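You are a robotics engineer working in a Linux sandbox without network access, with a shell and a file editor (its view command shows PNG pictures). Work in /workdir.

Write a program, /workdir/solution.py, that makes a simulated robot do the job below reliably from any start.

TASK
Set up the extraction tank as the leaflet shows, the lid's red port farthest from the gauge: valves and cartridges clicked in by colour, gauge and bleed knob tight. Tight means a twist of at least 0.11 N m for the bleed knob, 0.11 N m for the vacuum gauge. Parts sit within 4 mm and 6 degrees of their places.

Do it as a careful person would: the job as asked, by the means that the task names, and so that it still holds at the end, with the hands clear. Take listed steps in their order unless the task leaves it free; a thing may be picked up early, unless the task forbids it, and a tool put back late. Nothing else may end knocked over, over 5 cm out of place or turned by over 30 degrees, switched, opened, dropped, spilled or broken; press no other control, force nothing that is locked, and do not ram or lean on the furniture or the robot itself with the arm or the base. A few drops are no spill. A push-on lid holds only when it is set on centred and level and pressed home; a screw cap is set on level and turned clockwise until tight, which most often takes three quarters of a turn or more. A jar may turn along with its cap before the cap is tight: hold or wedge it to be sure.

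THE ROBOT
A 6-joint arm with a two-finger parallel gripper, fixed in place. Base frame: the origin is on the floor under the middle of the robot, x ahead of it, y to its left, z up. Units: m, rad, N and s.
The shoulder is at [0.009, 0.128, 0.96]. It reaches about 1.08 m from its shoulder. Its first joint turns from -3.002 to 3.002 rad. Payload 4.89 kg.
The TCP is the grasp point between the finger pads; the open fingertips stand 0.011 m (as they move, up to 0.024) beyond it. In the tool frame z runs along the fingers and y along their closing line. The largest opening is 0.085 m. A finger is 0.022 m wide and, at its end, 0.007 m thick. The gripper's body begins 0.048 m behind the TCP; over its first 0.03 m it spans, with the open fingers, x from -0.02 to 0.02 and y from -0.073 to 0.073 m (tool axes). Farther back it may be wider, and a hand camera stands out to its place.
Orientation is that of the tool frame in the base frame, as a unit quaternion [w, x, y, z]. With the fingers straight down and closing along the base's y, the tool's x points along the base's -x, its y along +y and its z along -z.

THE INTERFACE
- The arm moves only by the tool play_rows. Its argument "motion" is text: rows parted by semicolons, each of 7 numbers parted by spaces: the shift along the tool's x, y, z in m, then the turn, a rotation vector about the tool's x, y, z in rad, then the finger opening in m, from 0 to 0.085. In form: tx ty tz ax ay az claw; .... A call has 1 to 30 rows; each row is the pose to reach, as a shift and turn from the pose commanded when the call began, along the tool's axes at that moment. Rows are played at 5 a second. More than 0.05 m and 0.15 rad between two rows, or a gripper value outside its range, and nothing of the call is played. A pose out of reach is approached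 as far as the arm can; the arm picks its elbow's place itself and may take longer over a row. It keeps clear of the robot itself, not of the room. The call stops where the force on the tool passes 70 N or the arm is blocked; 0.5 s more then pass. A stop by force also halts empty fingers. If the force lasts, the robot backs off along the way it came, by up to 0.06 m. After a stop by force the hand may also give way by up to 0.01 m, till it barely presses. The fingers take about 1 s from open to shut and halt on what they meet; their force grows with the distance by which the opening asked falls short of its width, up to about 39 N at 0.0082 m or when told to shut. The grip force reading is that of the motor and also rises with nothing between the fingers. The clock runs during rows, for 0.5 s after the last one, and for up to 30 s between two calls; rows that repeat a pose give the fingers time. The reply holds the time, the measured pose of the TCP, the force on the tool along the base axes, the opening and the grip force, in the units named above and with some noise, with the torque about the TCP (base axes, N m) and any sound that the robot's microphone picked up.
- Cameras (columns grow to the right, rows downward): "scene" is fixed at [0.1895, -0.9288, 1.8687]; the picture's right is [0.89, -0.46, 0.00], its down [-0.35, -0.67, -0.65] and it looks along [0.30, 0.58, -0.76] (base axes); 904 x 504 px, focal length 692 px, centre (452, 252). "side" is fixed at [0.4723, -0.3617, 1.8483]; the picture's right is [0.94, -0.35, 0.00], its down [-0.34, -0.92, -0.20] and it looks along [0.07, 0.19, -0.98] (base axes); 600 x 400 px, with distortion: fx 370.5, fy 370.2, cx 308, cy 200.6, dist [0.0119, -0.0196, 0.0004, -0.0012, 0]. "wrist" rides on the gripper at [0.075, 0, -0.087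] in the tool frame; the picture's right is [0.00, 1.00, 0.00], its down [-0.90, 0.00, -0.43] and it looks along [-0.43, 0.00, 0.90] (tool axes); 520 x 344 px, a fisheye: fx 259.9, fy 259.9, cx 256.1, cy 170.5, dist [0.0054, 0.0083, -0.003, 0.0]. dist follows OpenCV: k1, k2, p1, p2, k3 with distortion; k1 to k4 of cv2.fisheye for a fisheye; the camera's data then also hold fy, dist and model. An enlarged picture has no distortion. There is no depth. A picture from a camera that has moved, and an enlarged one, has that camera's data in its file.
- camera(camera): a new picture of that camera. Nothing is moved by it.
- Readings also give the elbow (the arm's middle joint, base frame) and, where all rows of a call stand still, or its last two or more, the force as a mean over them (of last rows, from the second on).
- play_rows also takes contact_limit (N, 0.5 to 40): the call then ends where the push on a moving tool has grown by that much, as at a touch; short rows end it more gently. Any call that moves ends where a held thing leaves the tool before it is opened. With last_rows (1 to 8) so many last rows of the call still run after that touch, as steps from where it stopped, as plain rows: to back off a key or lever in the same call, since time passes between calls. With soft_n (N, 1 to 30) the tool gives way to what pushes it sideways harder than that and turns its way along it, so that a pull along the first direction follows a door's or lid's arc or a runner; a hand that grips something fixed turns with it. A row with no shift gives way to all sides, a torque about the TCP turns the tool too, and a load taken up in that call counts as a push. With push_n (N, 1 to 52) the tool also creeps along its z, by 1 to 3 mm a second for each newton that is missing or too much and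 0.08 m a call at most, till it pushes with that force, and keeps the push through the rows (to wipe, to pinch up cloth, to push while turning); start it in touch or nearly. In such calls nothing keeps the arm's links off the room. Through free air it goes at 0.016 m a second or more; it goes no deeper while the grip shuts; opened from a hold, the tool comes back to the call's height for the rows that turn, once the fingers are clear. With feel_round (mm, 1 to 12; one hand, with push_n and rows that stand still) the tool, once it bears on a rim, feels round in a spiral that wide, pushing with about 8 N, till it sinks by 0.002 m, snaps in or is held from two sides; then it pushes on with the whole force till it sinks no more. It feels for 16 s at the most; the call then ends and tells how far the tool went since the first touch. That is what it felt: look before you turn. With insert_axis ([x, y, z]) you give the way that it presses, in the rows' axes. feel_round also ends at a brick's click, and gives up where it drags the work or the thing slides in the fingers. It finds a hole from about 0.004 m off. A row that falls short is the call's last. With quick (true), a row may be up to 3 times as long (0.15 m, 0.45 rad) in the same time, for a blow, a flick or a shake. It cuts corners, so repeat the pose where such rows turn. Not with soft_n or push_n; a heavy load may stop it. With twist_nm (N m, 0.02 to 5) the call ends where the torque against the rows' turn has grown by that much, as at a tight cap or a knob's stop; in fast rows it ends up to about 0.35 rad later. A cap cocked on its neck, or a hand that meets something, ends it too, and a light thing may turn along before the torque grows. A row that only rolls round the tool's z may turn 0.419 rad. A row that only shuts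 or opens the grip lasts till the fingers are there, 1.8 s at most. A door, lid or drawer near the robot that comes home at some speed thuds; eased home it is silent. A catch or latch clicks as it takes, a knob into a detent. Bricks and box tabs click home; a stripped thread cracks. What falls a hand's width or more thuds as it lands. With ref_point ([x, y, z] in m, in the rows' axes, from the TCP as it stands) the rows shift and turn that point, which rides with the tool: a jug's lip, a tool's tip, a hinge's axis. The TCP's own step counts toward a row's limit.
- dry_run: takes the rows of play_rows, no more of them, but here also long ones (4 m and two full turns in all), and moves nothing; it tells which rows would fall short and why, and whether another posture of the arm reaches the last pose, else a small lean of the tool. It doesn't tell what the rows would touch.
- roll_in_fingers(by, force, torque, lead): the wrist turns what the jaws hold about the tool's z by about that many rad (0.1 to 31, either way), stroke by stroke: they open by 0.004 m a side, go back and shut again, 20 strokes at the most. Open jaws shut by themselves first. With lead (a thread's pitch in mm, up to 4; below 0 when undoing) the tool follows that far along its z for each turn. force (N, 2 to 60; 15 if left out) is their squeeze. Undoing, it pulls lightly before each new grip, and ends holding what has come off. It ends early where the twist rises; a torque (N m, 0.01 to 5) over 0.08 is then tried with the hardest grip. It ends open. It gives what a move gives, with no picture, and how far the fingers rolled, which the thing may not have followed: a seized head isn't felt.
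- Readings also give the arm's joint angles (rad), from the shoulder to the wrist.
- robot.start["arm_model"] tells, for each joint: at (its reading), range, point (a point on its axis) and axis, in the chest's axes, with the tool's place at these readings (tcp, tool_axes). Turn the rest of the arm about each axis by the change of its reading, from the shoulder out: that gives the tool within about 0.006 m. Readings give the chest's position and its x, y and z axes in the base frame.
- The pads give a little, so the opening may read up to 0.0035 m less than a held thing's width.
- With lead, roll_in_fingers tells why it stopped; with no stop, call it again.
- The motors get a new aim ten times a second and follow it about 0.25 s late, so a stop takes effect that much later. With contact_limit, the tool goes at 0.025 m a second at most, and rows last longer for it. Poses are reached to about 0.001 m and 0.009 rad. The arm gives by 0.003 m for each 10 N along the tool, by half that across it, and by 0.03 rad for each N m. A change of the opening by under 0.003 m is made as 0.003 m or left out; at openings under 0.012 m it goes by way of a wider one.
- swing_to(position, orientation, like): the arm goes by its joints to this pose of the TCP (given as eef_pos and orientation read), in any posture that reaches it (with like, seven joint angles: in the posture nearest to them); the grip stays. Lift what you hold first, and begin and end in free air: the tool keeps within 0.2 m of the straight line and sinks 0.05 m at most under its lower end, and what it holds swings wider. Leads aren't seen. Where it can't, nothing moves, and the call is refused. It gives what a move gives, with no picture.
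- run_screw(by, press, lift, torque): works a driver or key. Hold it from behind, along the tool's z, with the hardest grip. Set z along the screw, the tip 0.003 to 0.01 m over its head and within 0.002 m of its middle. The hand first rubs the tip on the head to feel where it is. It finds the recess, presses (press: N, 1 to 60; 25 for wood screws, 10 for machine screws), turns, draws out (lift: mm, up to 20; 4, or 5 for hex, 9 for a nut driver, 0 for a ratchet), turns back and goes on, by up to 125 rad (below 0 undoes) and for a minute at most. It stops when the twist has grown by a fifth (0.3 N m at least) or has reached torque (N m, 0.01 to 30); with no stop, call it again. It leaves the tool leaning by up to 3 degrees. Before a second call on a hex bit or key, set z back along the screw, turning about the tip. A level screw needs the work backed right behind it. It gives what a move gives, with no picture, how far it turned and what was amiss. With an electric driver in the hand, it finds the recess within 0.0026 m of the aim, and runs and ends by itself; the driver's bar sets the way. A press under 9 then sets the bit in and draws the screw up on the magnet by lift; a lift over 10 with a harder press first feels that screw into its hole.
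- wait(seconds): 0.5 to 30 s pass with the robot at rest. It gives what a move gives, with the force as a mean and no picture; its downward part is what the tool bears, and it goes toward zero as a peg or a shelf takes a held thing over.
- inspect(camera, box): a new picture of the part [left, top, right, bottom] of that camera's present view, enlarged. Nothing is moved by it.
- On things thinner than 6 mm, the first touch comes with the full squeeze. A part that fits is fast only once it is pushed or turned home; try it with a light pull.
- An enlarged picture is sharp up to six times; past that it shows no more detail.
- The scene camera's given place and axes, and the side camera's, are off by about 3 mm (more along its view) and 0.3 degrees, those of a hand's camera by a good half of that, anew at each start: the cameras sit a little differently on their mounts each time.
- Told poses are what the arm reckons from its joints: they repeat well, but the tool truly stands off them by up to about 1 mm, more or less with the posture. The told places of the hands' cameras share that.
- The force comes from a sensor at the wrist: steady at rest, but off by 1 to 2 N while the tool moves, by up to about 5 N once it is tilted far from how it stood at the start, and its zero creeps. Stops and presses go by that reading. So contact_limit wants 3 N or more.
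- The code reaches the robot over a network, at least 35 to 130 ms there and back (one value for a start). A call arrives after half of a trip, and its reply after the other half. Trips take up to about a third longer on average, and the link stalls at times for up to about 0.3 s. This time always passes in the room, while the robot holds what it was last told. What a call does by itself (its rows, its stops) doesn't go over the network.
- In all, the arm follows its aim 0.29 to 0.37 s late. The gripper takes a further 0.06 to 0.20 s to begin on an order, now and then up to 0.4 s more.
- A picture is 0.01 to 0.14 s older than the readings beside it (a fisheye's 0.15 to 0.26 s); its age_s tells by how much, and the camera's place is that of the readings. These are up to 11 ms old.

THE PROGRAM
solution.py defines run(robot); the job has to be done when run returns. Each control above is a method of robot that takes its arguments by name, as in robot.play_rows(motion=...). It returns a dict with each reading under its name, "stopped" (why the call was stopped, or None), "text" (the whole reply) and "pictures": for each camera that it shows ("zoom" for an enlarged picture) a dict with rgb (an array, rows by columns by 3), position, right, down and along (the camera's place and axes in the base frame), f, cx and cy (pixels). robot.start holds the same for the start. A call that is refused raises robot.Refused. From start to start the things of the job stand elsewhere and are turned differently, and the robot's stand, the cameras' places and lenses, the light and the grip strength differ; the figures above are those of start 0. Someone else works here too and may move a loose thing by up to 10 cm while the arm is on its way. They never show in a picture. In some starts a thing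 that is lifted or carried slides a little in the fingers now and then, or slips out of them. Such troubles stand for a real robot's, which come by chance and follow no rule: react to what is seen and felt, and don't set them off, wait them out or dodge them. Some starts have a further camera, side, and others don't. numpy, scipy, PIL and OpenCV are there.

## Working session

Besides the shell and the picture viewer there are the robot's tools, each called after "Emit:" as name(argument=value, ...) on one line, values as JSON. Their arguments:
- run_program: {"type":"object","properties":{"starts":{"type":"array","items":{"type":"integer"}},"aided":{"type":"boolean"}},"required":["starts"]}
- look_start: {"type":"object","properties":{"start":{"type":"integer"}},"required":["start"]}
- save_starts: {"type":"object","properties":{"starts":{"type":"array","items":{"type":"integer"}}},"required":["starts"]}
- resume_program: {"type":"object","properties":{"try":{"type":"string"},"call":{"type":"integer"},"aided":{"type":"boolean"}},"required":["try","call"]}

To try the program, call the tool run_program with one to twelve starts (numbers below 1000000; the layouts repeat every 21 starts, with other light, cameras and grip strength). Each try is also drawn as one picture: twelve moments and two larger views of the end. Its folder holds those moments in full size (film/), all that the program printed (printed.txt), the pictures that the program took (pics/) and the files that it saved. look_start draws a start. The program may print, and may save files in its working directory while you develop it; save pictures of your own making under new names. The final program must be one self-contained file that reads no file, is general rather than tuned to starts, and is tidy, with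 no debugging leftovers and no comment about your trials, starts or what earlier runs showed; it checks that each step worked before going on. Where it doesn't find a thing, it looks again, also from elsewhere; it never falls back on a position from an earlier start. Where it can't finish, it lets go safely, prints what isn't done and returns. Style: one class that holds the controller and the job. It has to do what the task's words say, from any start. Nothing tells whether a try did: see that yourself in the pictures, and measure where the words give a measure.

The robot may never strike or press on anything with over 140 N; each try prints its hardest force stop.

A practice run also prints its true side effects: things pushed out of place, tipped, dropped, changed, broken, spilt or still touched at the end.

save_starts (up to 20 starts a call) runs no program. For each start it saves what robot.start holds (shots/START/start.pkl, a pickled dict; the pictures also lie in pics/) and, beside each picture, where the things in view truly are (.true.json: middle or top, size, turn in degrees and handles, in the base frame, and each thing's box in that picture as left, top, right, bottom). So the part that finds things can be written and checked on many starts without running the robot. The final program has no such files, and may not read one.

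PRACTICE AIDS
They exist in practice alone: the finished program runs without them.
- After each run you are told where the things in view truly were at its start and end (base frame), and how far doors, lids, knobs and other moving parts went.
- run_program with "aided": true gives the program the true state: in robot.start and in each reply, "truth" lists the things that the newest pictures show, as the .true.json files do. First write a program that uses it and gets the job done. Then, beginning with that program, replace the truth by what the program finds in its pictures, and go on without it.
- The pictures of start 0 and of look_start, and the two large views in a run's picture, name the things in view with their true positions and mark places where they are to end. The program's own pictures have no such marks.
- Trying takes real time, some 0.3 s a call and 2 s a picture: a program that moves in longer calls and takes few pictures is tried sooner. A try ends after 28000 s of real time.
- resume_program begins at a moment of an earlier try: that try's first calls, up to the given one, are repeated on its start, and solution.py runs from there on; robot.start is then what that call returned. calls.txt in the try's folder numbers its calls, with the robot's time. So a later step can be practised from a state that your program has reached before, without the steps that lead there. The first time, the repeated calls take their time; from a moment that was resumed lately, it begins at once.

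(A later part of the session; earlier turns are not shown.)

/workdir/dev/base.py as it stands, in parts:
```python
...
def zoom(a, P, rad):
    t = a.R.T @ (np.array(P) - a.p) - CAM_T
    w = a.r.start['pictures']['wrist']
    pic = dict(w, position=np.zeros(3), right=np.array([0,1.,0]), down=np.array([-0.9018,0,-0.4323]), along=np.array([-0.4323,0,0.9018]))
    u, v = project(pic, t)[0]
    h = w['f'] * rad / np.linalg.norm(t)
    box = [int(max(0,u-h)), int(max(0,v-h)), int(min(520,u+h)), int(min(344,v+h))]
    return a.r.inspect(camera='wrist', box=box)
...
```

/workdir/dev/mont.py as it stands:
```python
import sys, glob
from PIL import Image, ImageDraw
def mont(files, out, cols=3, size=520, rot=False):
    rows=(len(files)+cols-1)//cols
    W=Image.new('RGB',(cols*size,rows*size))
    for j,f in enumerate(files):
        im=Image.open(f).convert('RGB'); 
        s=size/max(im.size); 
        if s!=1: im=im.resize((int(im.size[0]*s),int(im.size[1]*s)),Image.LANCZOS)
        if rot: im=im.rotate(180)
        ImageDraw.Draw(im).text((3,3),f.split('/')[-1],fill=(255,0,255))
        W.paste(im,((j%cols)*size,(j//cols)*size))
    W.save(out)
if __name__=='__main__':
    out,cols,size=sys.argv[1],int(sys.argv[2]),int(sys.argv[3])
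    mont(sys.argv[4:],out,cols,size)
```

Emit:
run_program(starts=[0])

```text
start 0: the program ran to its end; ended at 193 s after 185 calls; force stops 0; side effects: none; picture: runs/005_start0/film.png
truly, at the start (base frame, m): vial holder middle [0.582, 0.186, 0.781], turned -97.0 degrees; collecting vial middle [0.724, -0.32, 0.776], turned 90.0 degrees; collecting vial middle [0.616, -0.221, 0.776], turned 28.0 degrees; collecting vial middle [0.687, -0.315, 0.776], turned -139.0 degrees; collecting vial middle [0.565, -0.505, 0.776], turned 5.0 degrees; tank lid middle [0.767, 0.1, 0.776], turned -90.0 degrees; red flow valve middle [0.648, 0.058, 0.756], turned -120.0 degrees; red cartridge middle [0.701, -0.423, 0.757], turned 72.0 degrees; yellow flow valve middle [0.706, 0.165, 0.756], turned 77.0 degrees; yellow cartridge middle [0.69, -0.544, 0.757], turned -172.0 degrees; green flow valve middle [0.634, -0.006, 0.756], turned 4.0 degrees; green cartridge middle [0.717, -0.357, 0.757], turned 105.0 degrees; blue flow valve middle [0.677, 0.126, 0.768], turned -90.0 degrees; blue cartridge middle [0.667, -0.464, 0.788], turned -90.0 degrees; bleed knob middle [0.742, -0.586, 0.753], turned 162.0 degrees; vacuum gauge middle [0.774, -0.428, 0.769], turned -36.0 degrees
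truly, at the end (base frame, m): vial holder middle [0.582, 0.186, 0.781], turned -97.0 degrees; collecting vial middle [0.724, -0.32, 0.776], turned 90.0 degrees; collecting vial middle [0.616, -0.221, 0.776], turned 28.0 degrees; collecting vial middle [0.687, -0.315, 0.776], turned -139.0 degrees; collecting vial middle [0.565, -0.505, 0.776], turned 5.0 degrees; tank lid middle [0.767, 0.1, 0.776], turned -90.0 degrees; red flow valve middle [0.648, 0.058, 0.756], turned -120.0 degrees; red cartridge middle [0.701, -0.423, 0.757], turned 72.0 degrees; yellow flow valve middle [0.706, 0.165, 0.756], turned 77.0 degrees; yellow cartridge middle [0.69, -0.544, 0.757], turned -172.0 degrees; green flow valve middle [0.634, -0.006, 0.756], turned 4.0 degrees; green cartridge middle [0.717, -0.357, 0.757], turned 105.0 degrees; blue flow valve middle [0.677, 0.126, 0.768], turned -90.0 degrees; blue cartridge middle [0.667, -0.464, 0.788], turned -90.0 degrees; bleed knob middle [0.742, -0.586, 0.753], turned 162.0 degrees; vacuum gauge middle [0.774, -0.428, 0.769], turned -36.0 degrees
0.0002, 0.0, 0.96]
chest axes: [[1.0, 0.0, 0.0], [0.0, 1.0, 0.0], [0.0, 0.0, 1.0]]
OFF 0.063397847847496 0.17744209293638358 clock: 155.4
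eef_pos: [0.6955, -0.5859, 0.9297]
orientation: [0.062, -0.704, 0.705, 0.062]
ft_force: [0.2, -0.7, -0.2]
torque: [0.11, 0.02, 0.01]
width: 0.0853
grip_force: 0.0
joint angles: [-0.93, 1.223, 0.0, 0.148, 1.234, 1.466, -2.506]
elbow: [0.304, -0.3159, 1.105]
out of reach, approached as far as the arm can: row 1 (row 1: the arm is stretched; short by 0.028 m and 0.087 rad)
joints allow a turn about the tool's z of: [5.411, -0.524]
chest position: [0.0002, 0.0, 0.96]
chest axes: [[1.0, 0.0, 0.0], [0.0, 1.0, 0.0], [0.0, 0.0, 1.0]]
OFF 0.10413319288418482 0.17171333283757492 clock: 156.2
eef_pos: [0.6975, -0.5876, 0.9212]
orientation: [0.065, -0.703, 0.705, 0.063]
ft_force: [0.7, 0.0, -0.4]
torque: [0.01, 0.09, 0.04]
width: 0.0853
grip_force: 0.1
joint angles: [-0.932, 1.255, 0.0, 0.106, 1.216, 1.459, -2.508]
elbow: [0.3069, -0.32, 1.0922]
out of reach, approached as far as the arm can: row 1 (row 1: joint 3 at its end (1 is at the shoulder); short by 0.029 m and 0.052 rad)
joints allow a turn about the tool's z of: [5.411, -0.524]
chest position: [0.0002, 0.0, 0.96]
chest axes: [[1.0, 0.0, 0.0], [0.0, 1.0, 0.0], [0.0, 0.0, 1.0]]
OFF 0.11460451262981836 0.17178076470954992 clock: 159.2
eef_pos: [0.6976, -0.5852, 0.9297]
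orientation: [0.066, -0.703, 0.705, 0.062]
ft_force: [-0.2, -0.1, -0.5]
torque: [0.03, -0.04, 0.0]
width: 0.0853
grip_force: 0.1
joint angles: [-0.93, 1.264, 0.0, 0.065, 1.185, 1.459, -2.506]
elbow: [0.308, -0.321, 1.0881]
out of reach, approached as far as the arm can: row 1 (row 1: joint 3 at its end (1 is at the shoulder); short by 0.037 m and 0.052 rad)
joints allow a turn about the tool's z of: [5.411, -0.524]
chest position: [0.0002, 0.0, 0.96]
chest axes: [[1.0, 0.0, 0.0], [0.0, 1.0, 0.0], [0.0, 0.0, 1.0]]
OFF 0.09318883706322803 0.129513909299993 clock: 160.2
eef_pos: [0.7157, -0.5626, 0.9171]
orientation: [0.083, -0.702, 0.703, 0.075]
ft_force: [-0.1, -1.0, -0.5]
torque: [0.16, -0.03, 0.02]
width: 0.0853
grip_force: 0.0
joint angles: [-0.906, 1.302, 0.0, 0.019, 1.15, 1.426, -2.487]
elbow: [0.318, -0.318, 1.0731]
out of reach, approached as far as the arm can: row 1 (row 1: joint 3 at its end (1 is at the shoulder); short by 0.01 m and 0.017 rad)
joints allow a turn about the tool's z of: [5.411, -0.524]
chest position: [0.0002, 0.0, 0.96]
chest axes: [[1.0, 0.0, 0.0], [0.0, 1.0, 0.0], [0.0, 0.0, 1.0]]
```

```bash
cd /workdir; ls runs/005_start0; python3 -c "
import sys,glob; sys.path.insert(0,'dev')
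from mont import mont
f=sorted(glob.glob('runs/005_start0/pics/*zoom.png'))
print(len(f))
mont([f[i] for i in (0,5,7,19,20,21,23,24,25)],'pics/a.png',rot=True); mont(f[33:],'pics/b.png',cols=2,size=904)
from PIL import Image
W=Image.new('RGB',(1808,1008))
for j,g in enumerate(f[33:]): W.paste(Image.open(g),((j%2)*904,(j//2)*504))
W.save('pics/b.png')
"
```

```text
calls.txt
film
film.png
log.pkl
pics
printed.txt
solution.py
37
```

View /workdir/pics/a.png

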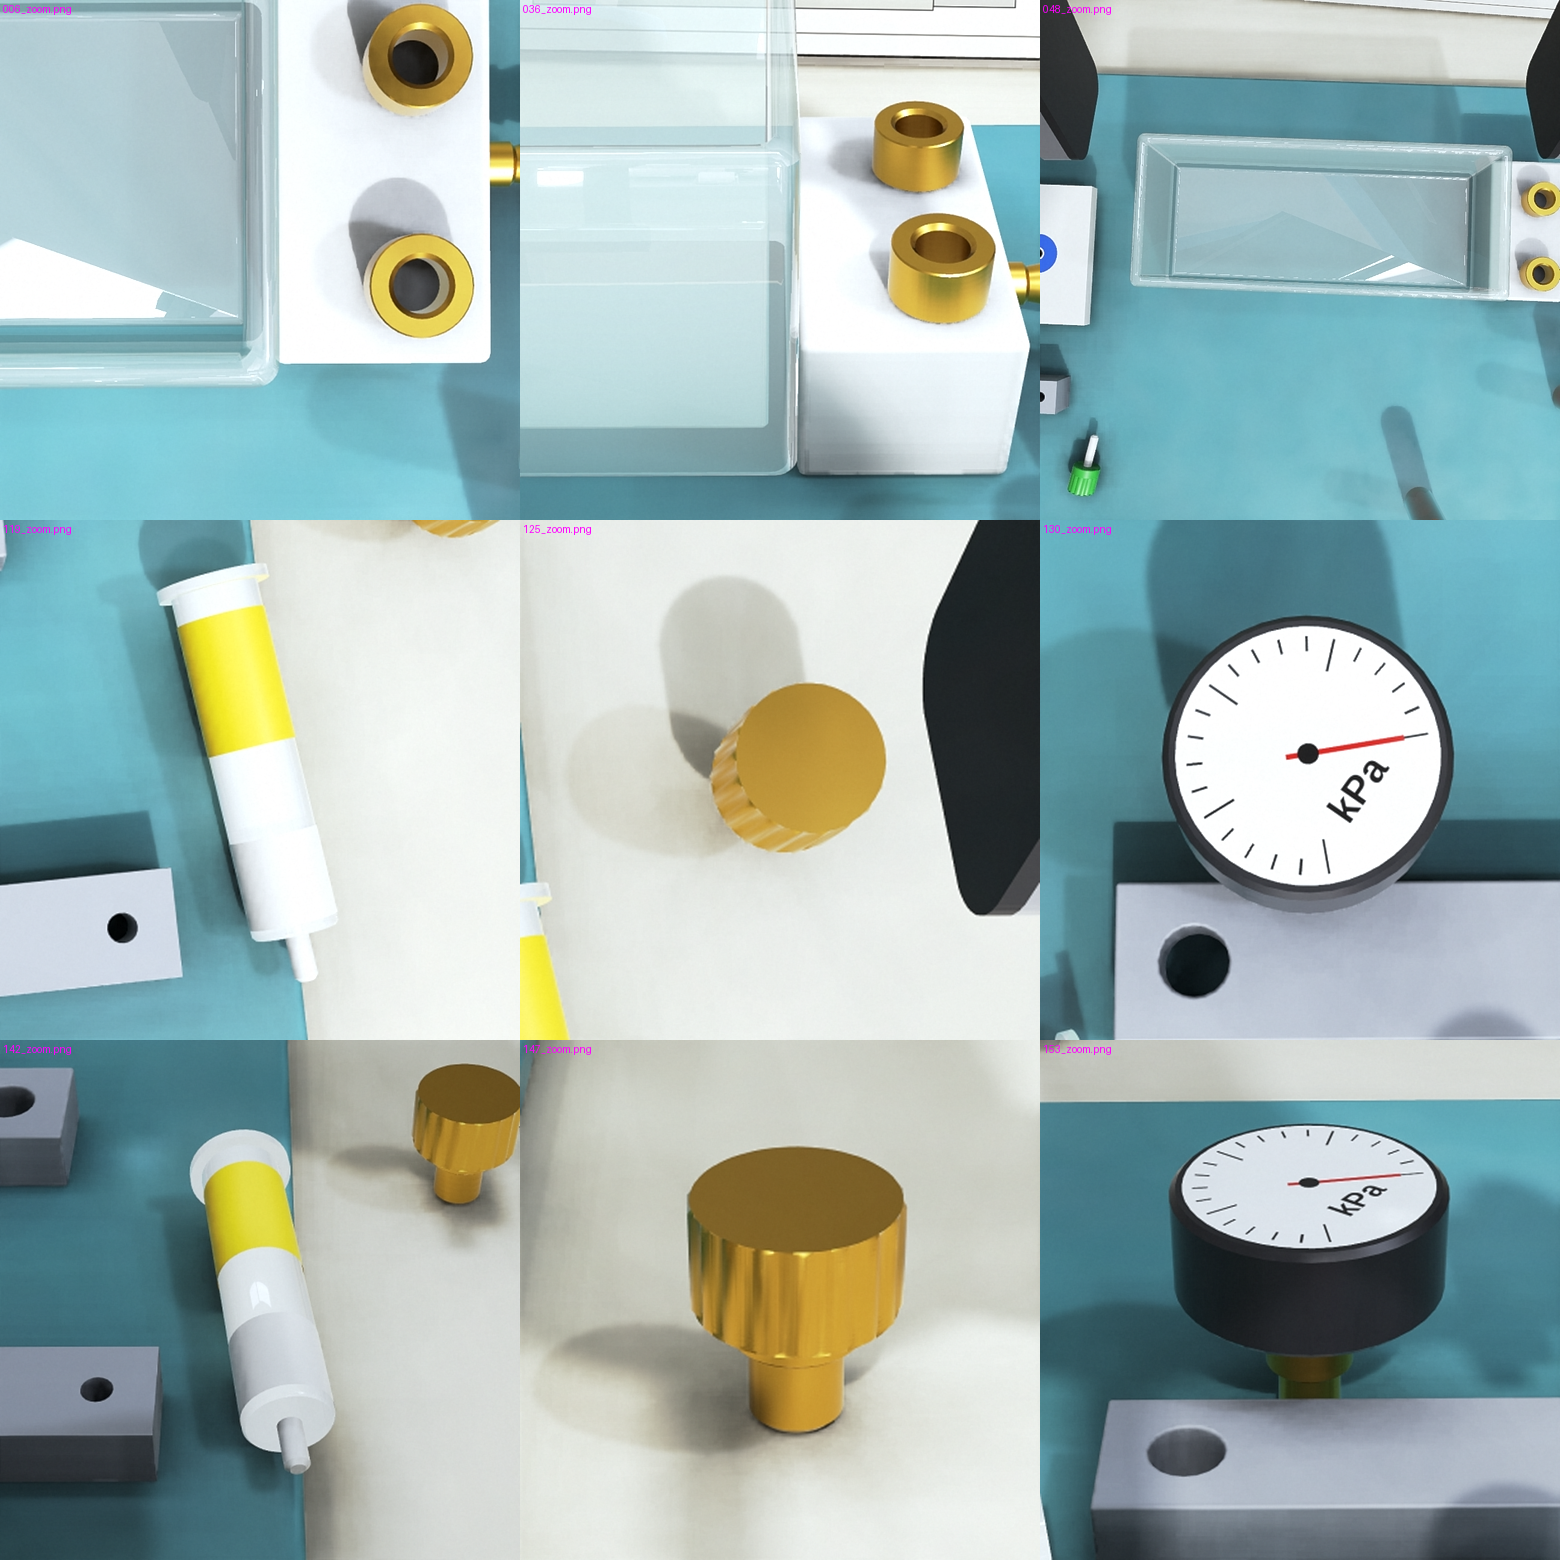

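View /workdir/pics/b.png

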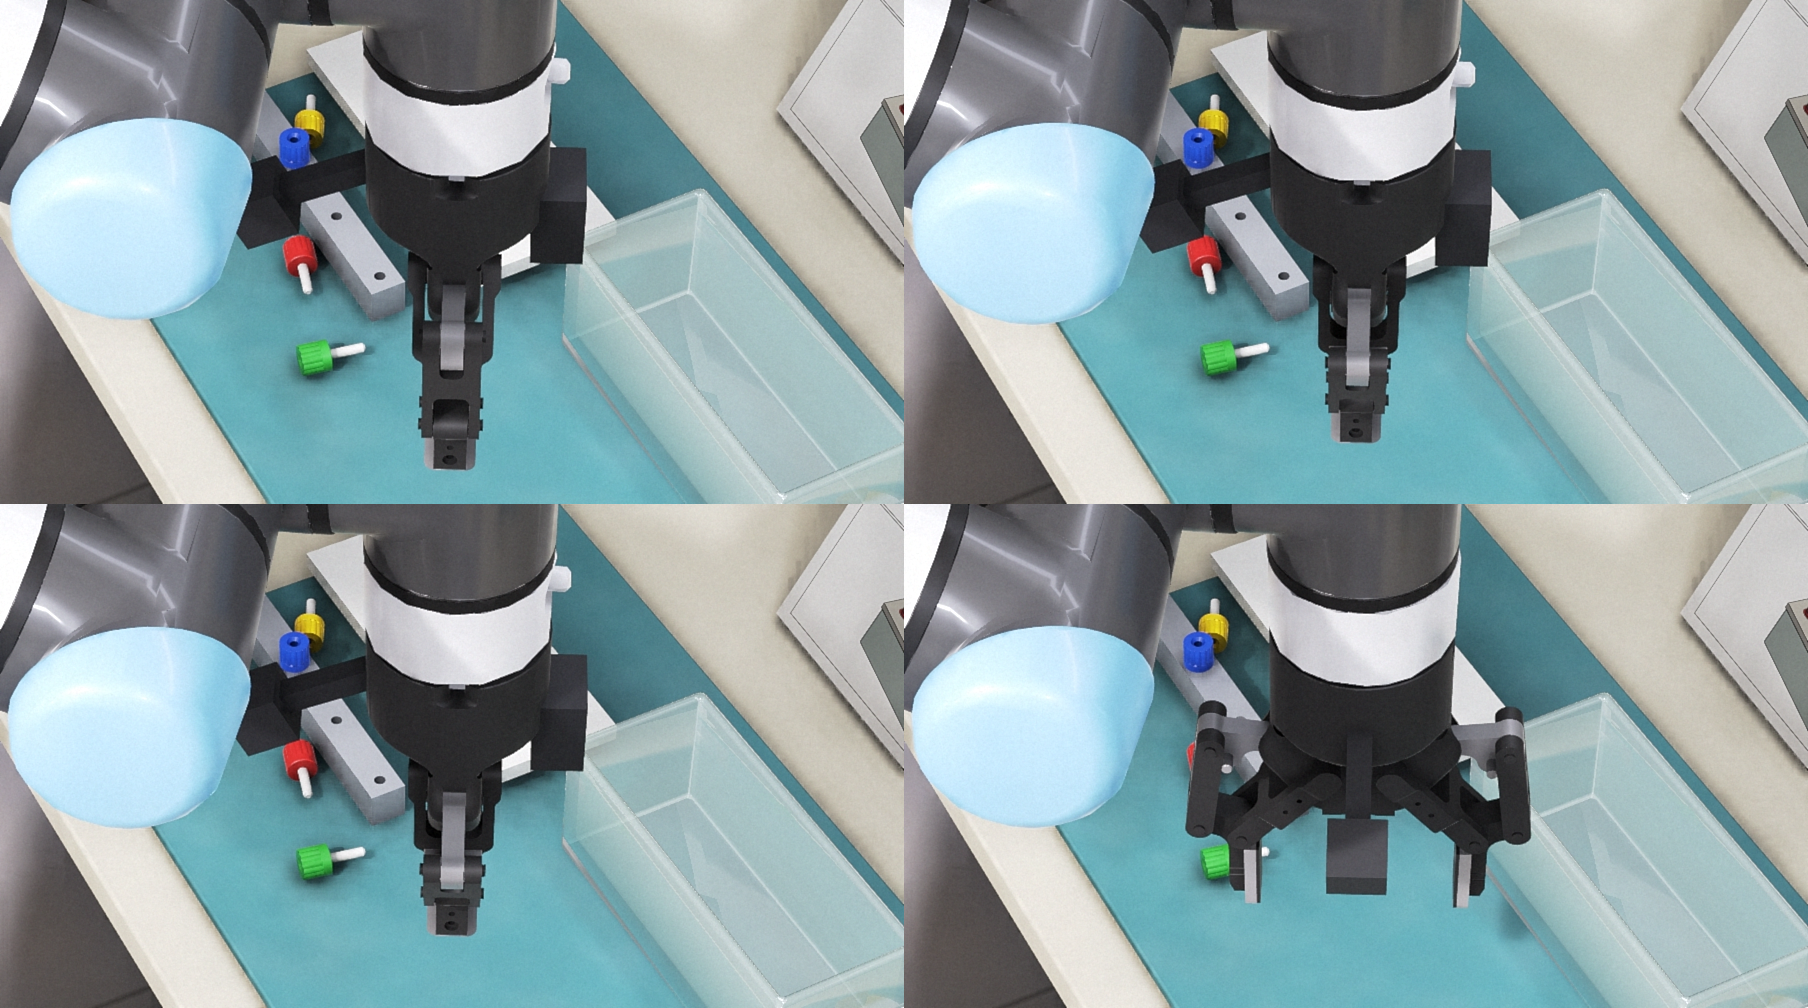

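```bash
cd /workdir; cat > dev/meas.py <<'EOF'
import numpy as np, cv2, pickle
from scipy.spatial.transform import Rotation as Rot
from scipy.optimize import least_squares
from scipy.ndimage import map_coordinates
def mk(pic):
    lab = cv2.cvtColor(pic['rgb'].astype(np.float32)/255, cv2.COLOR_RGB2Lab)
    return dict(rgb=pic['rgb'], lab=cv2.GaussianBlur(lab,(0,0),0.8), pos=np.array(pic['position']), A=np.array([pic['right'],pic['down'],pic['along']]).T, f=pic['f'], c=np.array([pic['cx'],pic['cy']])-0.5)
def cam(v, cal):
    return v['pos'] + v['A']@cal[:3], v['A']@Rot.from_rotvec(cal[3:6]).as_matrix()
def proj(v, P, cal):
    p, A = cam(v, cal); q = (P-p)@A
    return v['c'] + v['f']*q[:,:2]/q[:,2:]
def circle(c, r, n=40, a=(0,0,1.)):
    a=np.array(a,float); u=np.cross(a,[0.3,0.8,0.1]); u/=np.linalg.norm(u); w=np.cross(a,u)
    t=np.linspace(0,2*np.pi,n,endpoint=False)[:,None]
    return np.hstack([c+r*(np.cos(t)*u+np.sin(t)*w), -np.sin(t)*u+np.cos(t)*w])
def seg(p,q,n=20):
    p,q=np.array(p,float),np.array(q,float); t=np.linspace(0.08,0.92,n)[:,None]
    return np.hstack([p+t*(q-p), np.tile((q-p)/np.linalg.norm(q-p),(n,1))])
def rect(x0,x1,y0,y1,z,n=20):
    c=[(x0,y0,z),(x1,y0,z),(x1,y1,z),(x0,y1,z)]
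    return np.vstack([seg(c[i],c[(i+1)%4],n) for i in range(4)])
def place(E,p,rv):
    R=Rot.from_rotvec(rv).as_matrix()
    return np.hstack([E[:,:3]@R.T+p,E[:,3:]@R.T])
def search(v,E,cal,reach):
    u=proj(v,E[:,:3],cal); t=proj(v,E[:,:3]+1e-4*E[:,3:],cal)-u; t/=np.linalg.norm(t,axis=1)[:,None]+1e-12
    n=np.c_[-t[:,1],t[:,0]]
    k=max(2.5,reach*v['f']/np.linalg.norm(E[:,:3].mean(0)-v['pos']))
    s=np.arange(-np.ceil(k)-1,np.ceil(k)+1.1,0.5)
    prof=0
    for o in (-1.5,0,1.5):
        q=u[:,None]+n[:,None]*s[None,:,None]+o*t[:,None]
        prof=prof+cv2.remap(v['lab'],q[...,0].astype(np.float32),q[...,1].astype(np.float32),cv2.INTER_CUBIC,borderMode=cv2.BORDER_REPLICATE)/3
    g=np.linalg.norm(prof[:,2:]-prof[:,:-2],axis=2); s=s[1:-1]
    pk=np.zeros_like(g); pk[:,1:-1]=g[:,1:-1]*(g[:,1:-1]>=g[:,2:])*(g[:,1:-1]>=g[:,:-2])
    i=np.clip(np.argmax(np.sqrt(pk)*np.exp(-0.5*(s/k)**2*2),1),1,len(s)-2); r=np.arange(len(i))
    a,b,c=g[r,i-1],g[r,i],g[r,i+1]
    d=s[i]+0.5*np.clip(0.5*(a-c)/(a-2*b+c-1e-9),-1,1)
    h,w=v['rgb'].shape[:2]
    ok=(u[:,0]>3)&(u[:,0]<w-4)&(u[:,1]>3)&(u[:,1]<h-4)
    return u+n*d[:,None], n, ok*np.clip((b-0.7)/3,0,1)
def fit(views, model, x0, cal=None, reaches=(0.004,0.002,0.001,0.0006,0.0004,0.0004), vis=None, sig=None):
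    x=np.array(x0,float); free=cal is None; x0=x.copy()
    if free: x=np.r_[x,np.zeros(6)]
    getcal=lambda x:x[-6:] if free else cal
    for reach in reaches:
        obs=[]
        for v in views:
            E=model(x,cam(v,getcal(x))[0]); q,n,w=search(v,E,getcal(x),reach)
            if vis: w=w*vis(x,E,cam(v,getcal(x))[0])
            obs.append((q,n,w))
        def res(x):
            r=[w*np.sum((proj(v,model(x,cam(v,getcal(x))[0])[:,:3],getcal(x))-q)*n,1) for v,(q,n,w) in zip(views,obs)]
            r.append((x[:len(x0)]-x0)/(0.02 if sig is None else sig))
            if free: r.append(x[-6:]/np.array([.002]*3+[.003]*3))
            return np.concatenate(r)
        s=least_squares(res,x,loss='cauchy',f_scale=max(0.7,reach*1500),x_scale=1e-3,max_nfev=15); x=s.x
    return x, np.median(abs(s.fun[s.fun!=0]))
def draw(views, model, x, cal, out, vis=None, cols=3, scale=1):
    ims=[]
    for v in views:
        im=cv2.resize(v['rgb'],None,fx=scale,fy=scale); eye=cam(v,cal)[0]; E=model(x,eye)
        if vis: E=E[vis(x,E,eye)>0]
        for u in proj(v,E[:,:3],cal):
            if abs(u).max()<5000: cv2.circle(im,tuple(np.round((u+.5)*scale-.5).astype(int).tolist()),1,(255,0,255),-1)
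        ims.append(im)
    while len(ims)%cols: ims.append(ims[0]*0)
    cv2.imwrite(out,np.vstack([np.hstack(ims[i:i+cols]) for i in range(0,len(ims),cols)])[...,::-1])
EOF
cat > dev/m1.py <<'EOF'
import sys; sys.path.insert(0,'dev')
from meas import *
np.set_printoptions(precision=4,suppress=True,linewidth=160)
log=pickle.load(open('runs/005_start0/log.pkl','rb'))
V=lambda n:[mk(p) for k,p,r in log if k==n]
# triangulate port centres roughly from brass blobs
for v in V('block'):
    hsv=cv2.cvtColor(v['rgb'],cv2.COLOR_RGB2HSV); m=((hsv[...,0]>15)&(hsv[...,0]<35)&(hsv[...,1]>120)).astype(np.uint8)
    n,l,st,ce=cv2.connectedComponentsWithStats(m)
    out=[]
    for i in range(1,n):
        if st[i,4]>3000:
            d=v['A']@np.r_[(ce[i]-v['c'])/v['f'],1]; out.append(v['pos']+d*(0.795-v['pos'][2])/d[2])
    print(v['pos'],v['A'][:,2],np.array(out).ravel())
EOF
python3 dev/m1.py
```

```text
[ 0.7701 -0.2491  1.0104] [-0.0009 -0.0018 -1.    ] [ 0.7654 -0.282   0.795   0.8101 -0.2819  0.795 ]
[ 0.7702 -0.3452  0.9886] [-0.0028  0.4301 -0.9028] [ 0.8113 -0.2812  0.795   0.7684 -0.2811  0.795 ]
[ 0.8518 -0.3005  1.0074] [-0.3606  0.2447 -0.9001] [ 0.8094 -0.2776  0.795   0.7697 -0.2805  0.795 ]
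[ 0.6742 -0.2504  0.9886] [ 0.4352 -0.0011 -0.9004] [ 0.7646 -0.2816  0.795   0.8075 -0.2813  0.795 ]
[ 0.7704 -0.1538  0.9886] [-0.001  -0.434  -0.9009] [ 0.81   -0.2793  0.795 ]
[ 0.5985 -0.2496  0.9266] [ 0.7847 -0.001  -0.6199] [ 0.7613 -0.281   0.795   0.8041 -0.2808  0.795 ]
[ 0.65   -0.3723  0.927 ] [ 0.5487  0.5561 -0.6243] [ 0.7639 -0.285   0.795   0.8043 -0.2827  0.795 ]
```

```bash
cd /workdir; cat > dev/m1.py <<'EOF'
import sys; sys.path.insert(0,'dev')
from meas import *
np.set_printoptions(precision=2,suppress=True,linewidth=160)
log=pickle.load(open('runs/005_start0/log.pkl','rb'))
V=lambda n:[mk(p) for k,p,r in log if k==n]
def ports(x,eye):
    E=[circle([s*x[4],0,0],r) for s in(-1,1) for r in (x[5],x[6])]
    E.append(rect(-x[7],x[7],-x[8],x[9],-x[10]))
    return place(np.vstack(E),x[:3],[0,0,x[3]])
x0=[0.7885,-0.281,0.798,0,0.022,0.010,0.0062,0.038,0.017,0.018,0.010]
x,e=fit(V('block'),ports,x0,reaches=(0.003,0.003,0.002,0.002,0.001,0.0006,0.0004,0.0004))
print(x*1000,e); cal=x[-6:]; np.save('dev/cal5.npy',cal)
draw(V('block'),ports,x,cal,'pics/a.png',cols=4)
EOF
python3 dev/m1.py
```

```text
[ 788.62 -279.84  798.22    1.     21.58    9.77    6.22   37.24   15.72   11.33   13.13    1.43    1.6     4.8    -0.33   -0.81    3.57] 0.3597395349386038
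```

View /workdir/pics/a.png

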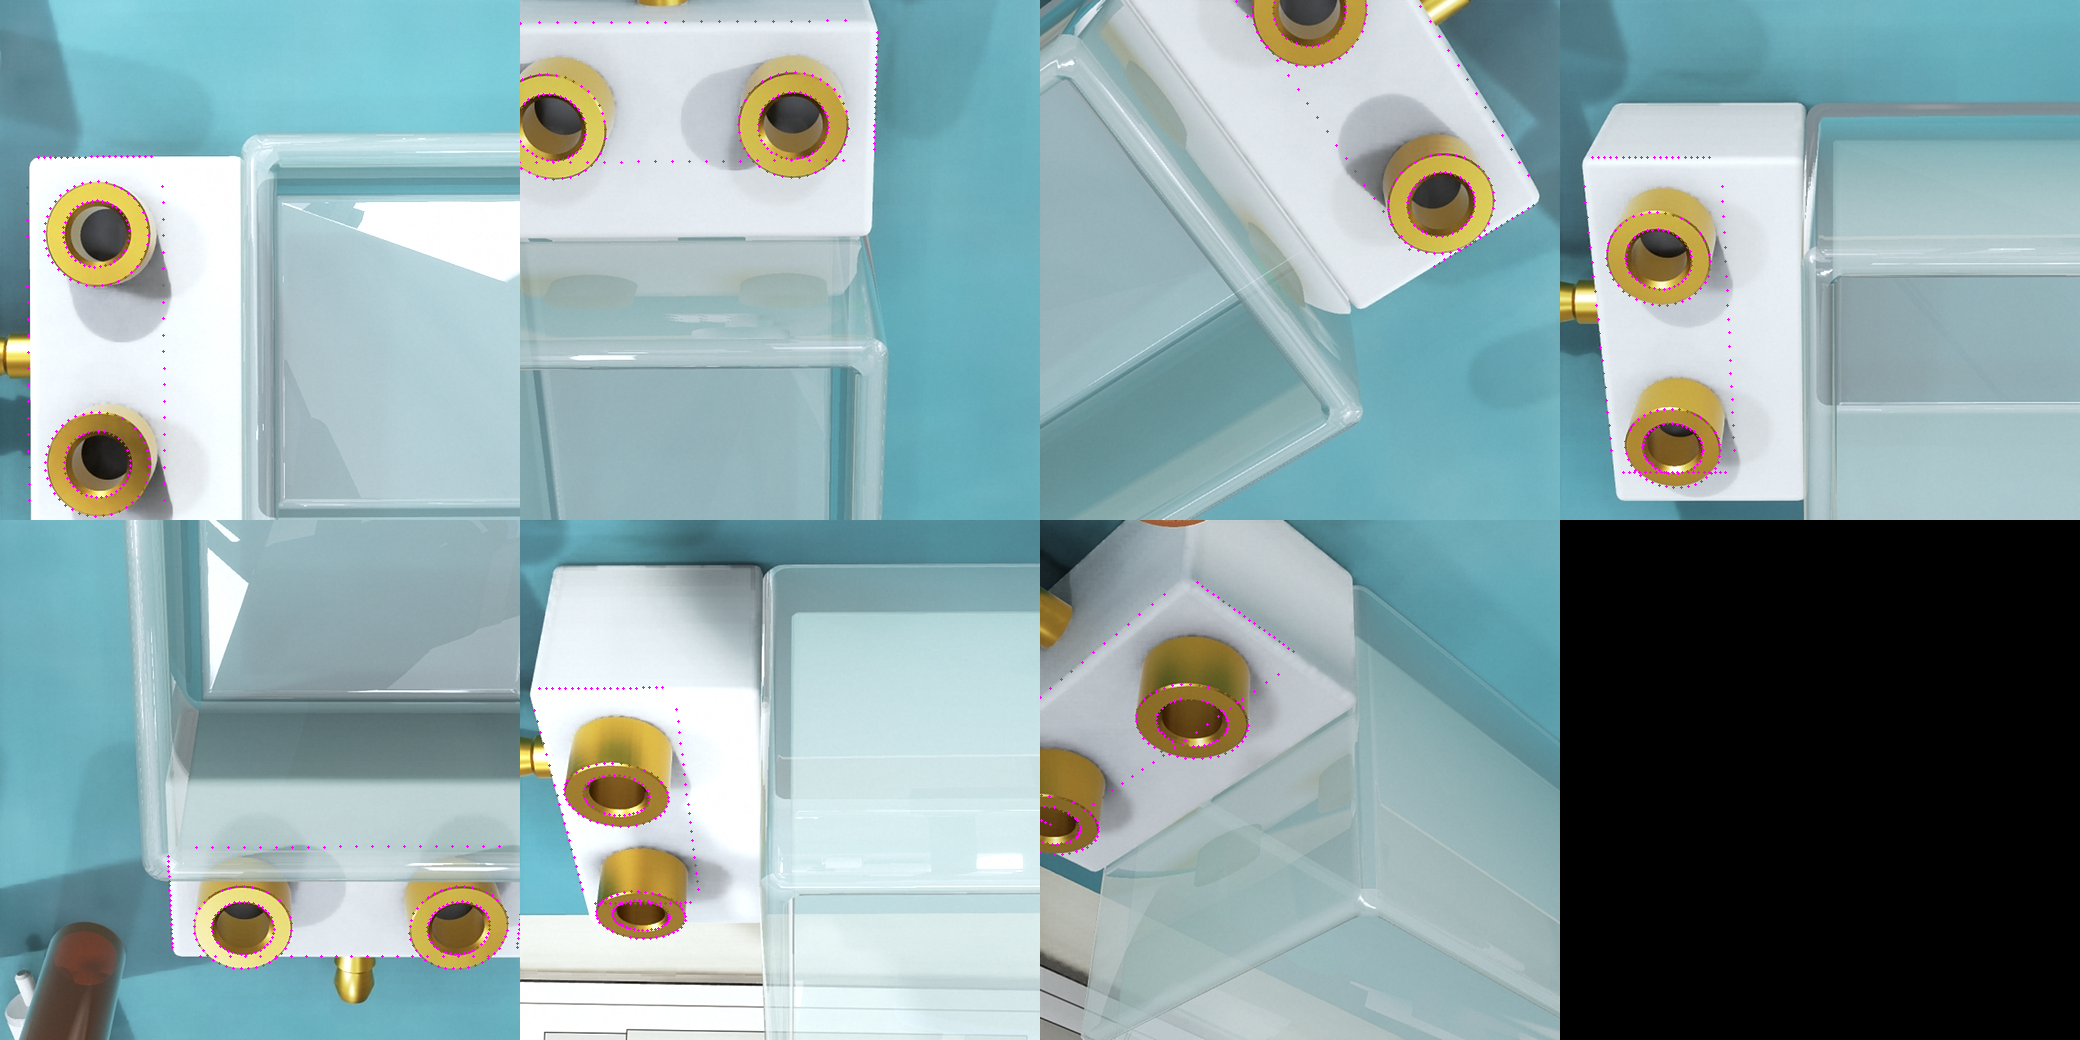

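```bash
cd /workdir; cat > dev/m1.py <<'EOF'
import sys; sys.path.insert(0,'dev')
from meas import *
np.set_printoptions(precision=2,suppress=True,linewidth=160)
log=pickle.load(open('runs/005_start0/log.pkl','rb'))
log4=None
V=lambda n:[mk(p) for k,p,r in log if k==n]
def ports(x,eye):
    E=[circle([s*0.022,0,0],r) for s in(-1,1) for r in (x[4],x[5])]
    E.append(rect(-x[6],x[6],-x[7],x[8],-x[9]))
    return place(np.vstack(E),x[:3],[0,0,x[3]])
x0=[0.7885,-0.280,0.798,0,0.010,0.0063,0.038,0.016,0.026,0.012]
x,e=fit(V('block'),ports,x0,reaches=(0.003,0.003,0.002,0.002,0.001,0.0006,0.0004,0.0004))
print('ports',x*1000,e); cal=x[-6:]; np.save('dev/cal5.npy',cal)
def lid(x,eye):
    E=[circle([0,s*y,0],r) for s in(-1,1) for y in (x[4],x[5]) for r in (x[6],x[7])]
    E.append(rect(-x[8],x[8],-x[9],x[9],0)); E.append(circle([0,0,x[10]],x[11]))
    return place(np.vstack(E),x[:3],[0,0,x[3]])
x0=[0.767,0.1,0.774,0,0.032,0.072,0.012,0.004,0.044,0.104,0.022,0.007]
x,e=fit(V('lid'),lid,x0,cal,reaches=(0.004,0.003,0.002,0.002,0.001,0.0006,0.0004,0.0004)); print('lid',x*1000,e)
draw(V('lid'),lid,x,cal,'pics/a.png',cols=4)
x,e=fit(V('lid'),lid,x,None,reaches=(0.004,0.003,0.002,0.002,0.001,0.0006,0.0004,0.0004)); print('lid',x*1000,e)
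def holder(x,eye):
    E=[circle([0,s*y,0],x[6]) for s in(-1,1) for y in (x[4],x[5])]
    E.append(rect(-x[7],x[7],-x[8],x[8],0)); E.append(circle([0,0,x[9]],x[10]))
    E+=[seg([s*x[11],-0.088,-x[12]],[s*x[11],0.088,-x[12]]) for s in (-1,1)]
    return place(np.vstack(E),x[:3],[0,0,x[3]])
x0=[0.582,0.186,0.774,-0.122,0.032,0.072,0.0108,0.02,0.093,0.040,0.007,0.033,0.023]
x,e=fit(V('holder'),holder,x0,cal,reaches=(0.004,0.003,0.002,0.002,0.001,0.0006,0.0004,0.0004)); print('holder',x*1000,e)
draw(V('holder'),holder,x,cal,'pics/b.png',cols=4)
def tank(x,eye):
    return place(rect(-x[4],x[4],-x[5],x[5],0),x[:3],[0,0,x[3]])
x0=[0.7885,-0.154,0.816,0,0.040,0.1]
x,e=fit(V('tank'),tank,x0,cal,reaches=(0.004,0.003,0.002,0.002,0.001,0.0006)); print('tank',x*1000,e)
draw(V('tank'),tank,x,cal,'pics/c.png',cols=4)
cv2.imwrite('pics/a.png',np.vstack([cv2.imread(f'pics/{k}.png') for k in 'abc']))
EOF
python3 dev/m1.py
```

```text
ports [ 788.82 -280.54  798.29   -4.79    9.94    6.33   37.94   15.98   27.76   13.23    2.15    1.39    0.75   -1.35   -4.07    8.37] 0.41237552607702055
lid [768.35  99.72 772.75  -5.13  32.02  71.99  12.35   4.01  43.97 103.9   21.89   7.68] 0.2766358152339722
lid [ 770.1    99.14  766.47    1.81   78.28  176.07   30.22    9.83  107.57  254.16   53.84   18.7     2.72    1.77 -431.46   -2.57   -0.6     1.89] 0.09563877664350405
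holder [ 583.47  185.67  770.1  -131.6    32.09   72.     10.54   19.92   91.94   42.73    8.07   33.13   20.65] 0.23413720003902064
tank [ 791.09 -153.72  821.44   -4.85   39.69  100.73] 0.24323693014648334
```

View /workdir/pics/a.png

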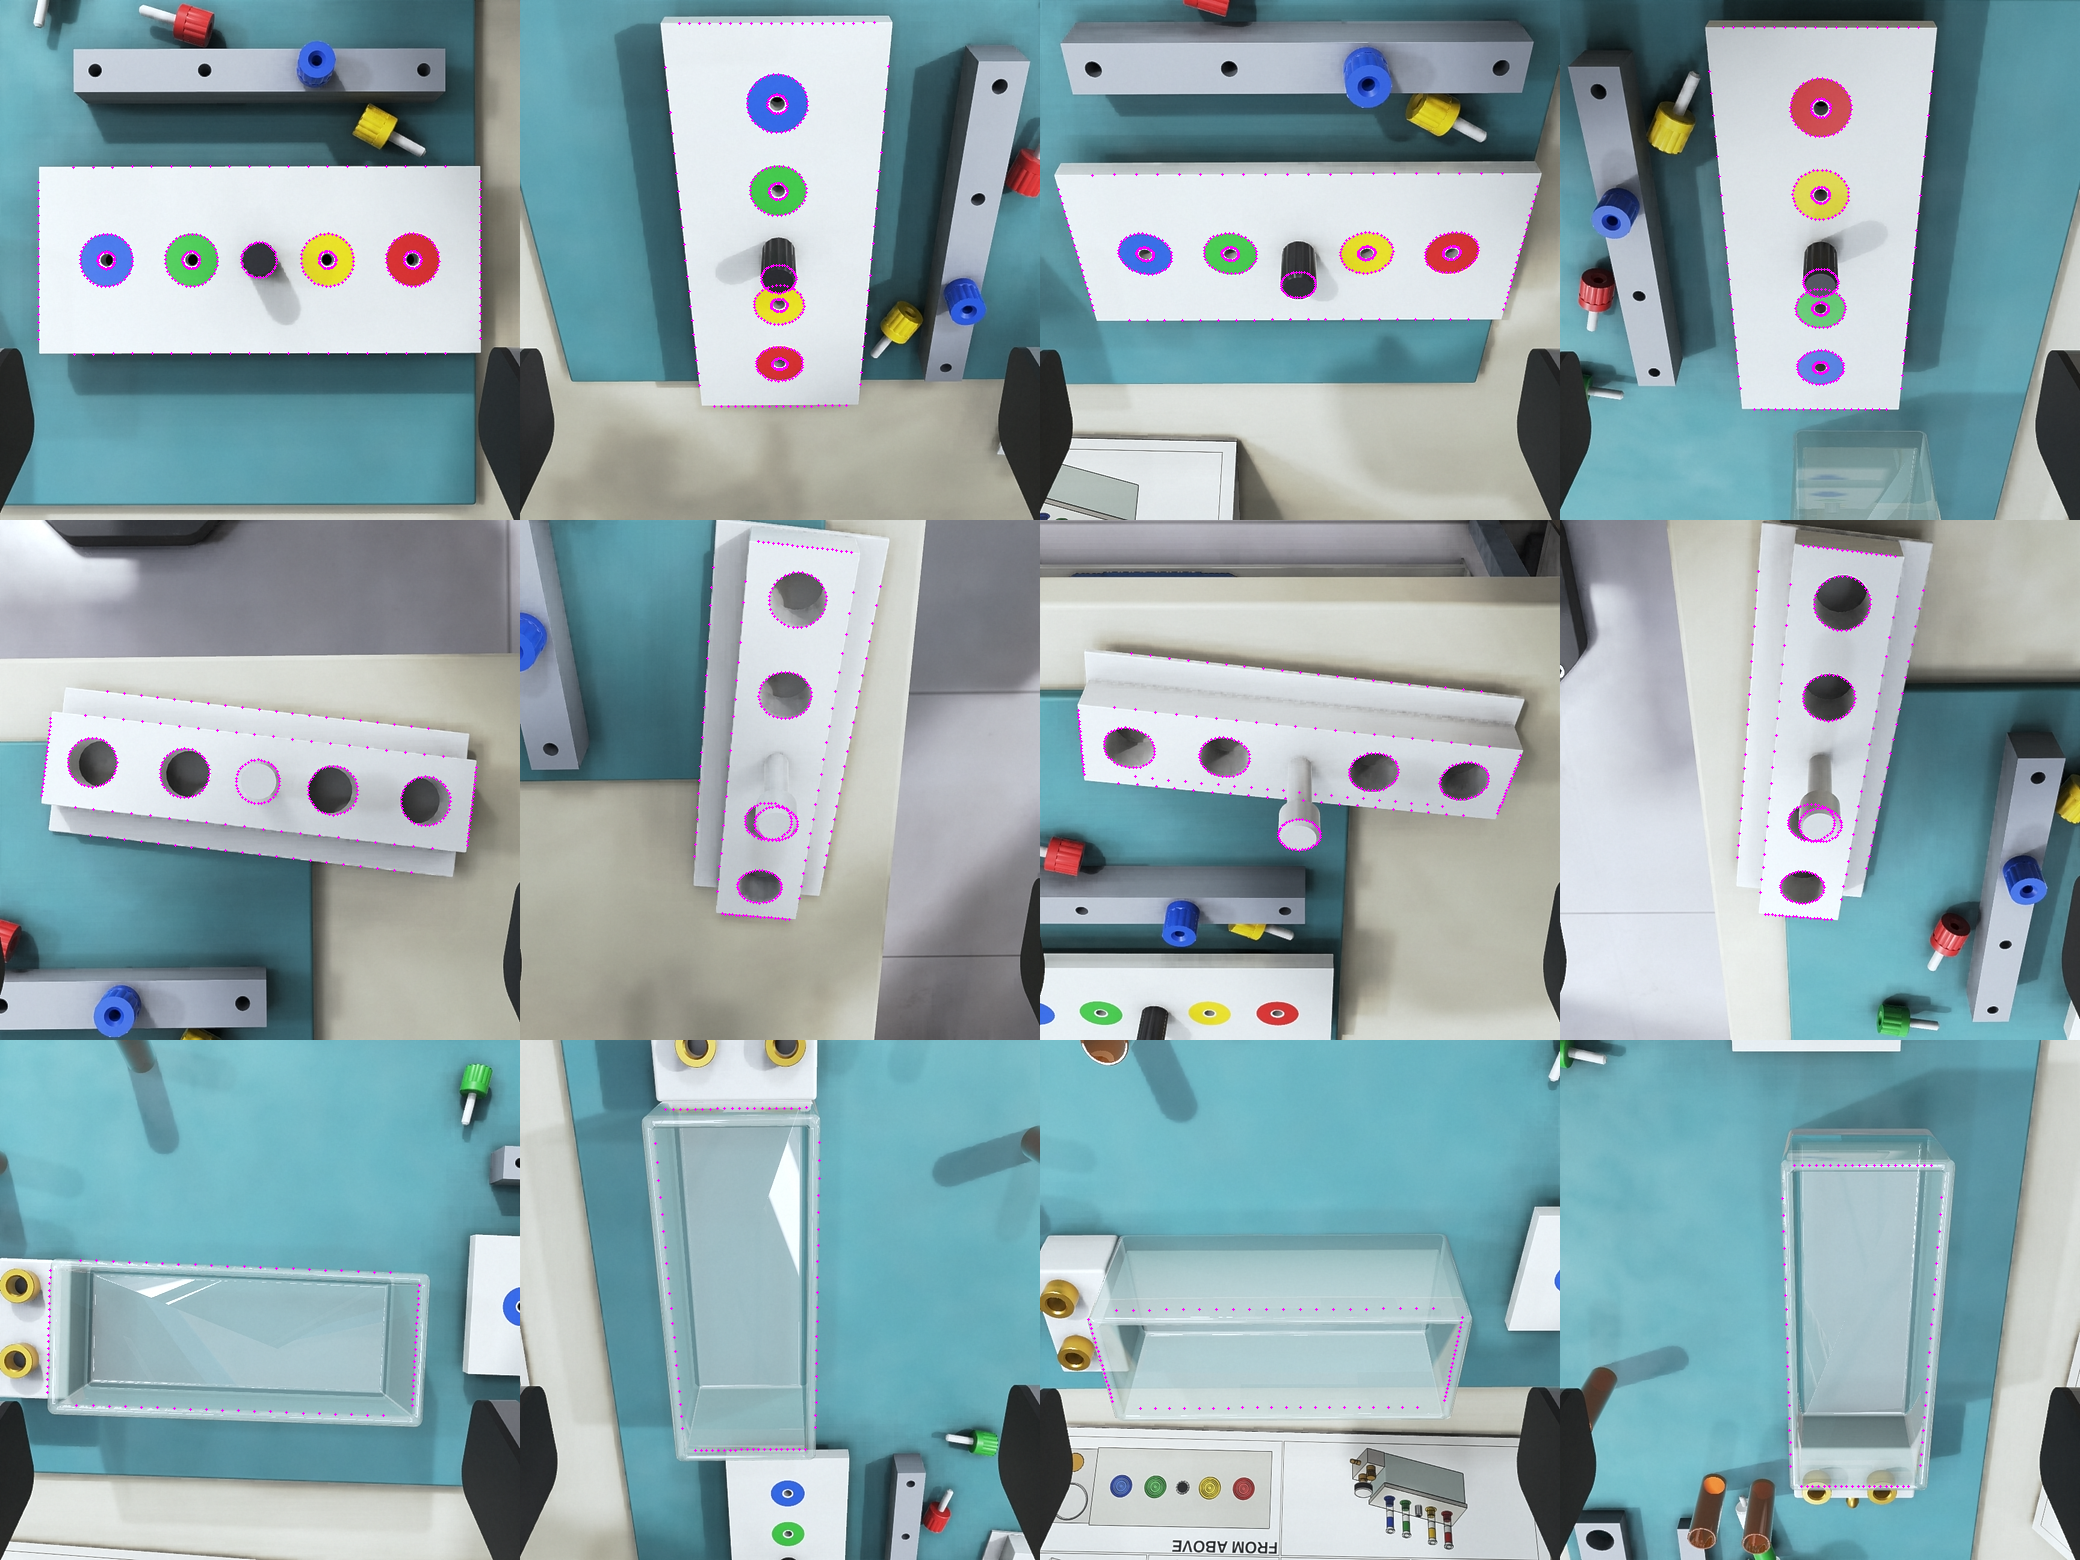

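```bash
cd /workdir; cat > dev/m2.py <<'EOF'
import sys,json,glob; sys.path.insert(0,'dev')
from meas import *
np.set_printoptions(precision=2,suppress=True,linewidth=160)
log=pickle.load(open('runs/005_start0/log.pkl','rb'))
V=lambda n:[mk(p) for k,p,r in log if k==n]
def F(n):
    d=json.load(open(f'runs/004_start0/pics/{n}_zoom.json')); d['rgb']=cv2.imread(f'runs/004_start0/pics/{n}_zoom.png')[...,::-1].copy(); return mk(d)
# joint calibration on lid + ports + holder
def allm(x,eye):
    E=[circle([s*0.022,0,0],r) for s in(-1,1) for r in (0.01,0.0063)]
    A=place(np.vstack(E),x[:3],[0,0,x[3]])
    E=[circle([0,s*y,0],r) for s in(-1,1) for y in (.032,.072) for r in (.0124,.004)]+[rect(-.044,.044,-.104,.104,0)]
    B=place(np.vstack(E),x[4:7],[0,0,x[7]])
    E=[circle([0,s*y,0],.0105) for s in(-1,1) for y in (.032,.072)]+[rect(-.02,.02,-.092,.092,0)]
    return np.vstack([A,B,place(np.vstack(E),x[8:11],[0,0,x[11]])])
x0=[0.7885,-0.2805,0.798,0,0.768,0.1,0.773,0,0.583,0.186,0.770,-0.13]
x,e=fit(V('block')+V('lid')+V('holder')+V('tank'),allm,x0,reaches=(0.003,0.002,0.002,0.001,0.0006,0.0004,0.0004)); print(x*1000,e)
cal=x[-6:]; np.save('dev/cal5.npy',cal)
def tank(x,eye):
    return place(np.vstack([rect(-x[4],x[4],-x[5],x[5],0,40),rect(-x[6],x[6],-x[7],x[7],0,40)]),x[:3],[0,0,x[3]])
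best=[]
for z in (0.818,0.822,0.826,0.83):
    x0=[0.788,-0.150,z,0,0.042,0.102,0.038,0.098]
    x,e=fit(V('tank')+V('block')+[F('065'),F('071'),F('077')],tank,x0,cal,reaches=(0.002,0.002,0.001,0.0006)); print('tank',x*1000,e); best.append((e,x))
x=min(best,key=lambda b:b[0])[1]
draw(V('tank')[:3]+[V('block')[i] for i in (0,1,3,5,6)],tank,x,cal,'pics/a.png',cols=4)
EOF
python3 dev/m2.py
```

```text
[ 788.97 -280.48  798.57   -0.3   768.42   99.7   772.94   -1.22  583.51  185.71  770.26 -127.64    1.76    1.62    0.52   -0.93   -2.52    4.49] 0.3447860131302
tank [ 789.05 -149.39  817.73   -3.28   42.6   103.14   37.89   97.94] 0.36265775782874354
tank [ 788.13 -149.88  822.72   -0.63   42.54  102.68   36.6    96.96] 0.29391120327224546
tank [ 789.41 -150.5   827.28   -2.23   40.33  101.77   37.77   96.59] 0.345553784199634
tank [ 790.43 -150.57  829.23   -0.4    38.93  101.37   38.47   97.58] 0.4137770321705848
```

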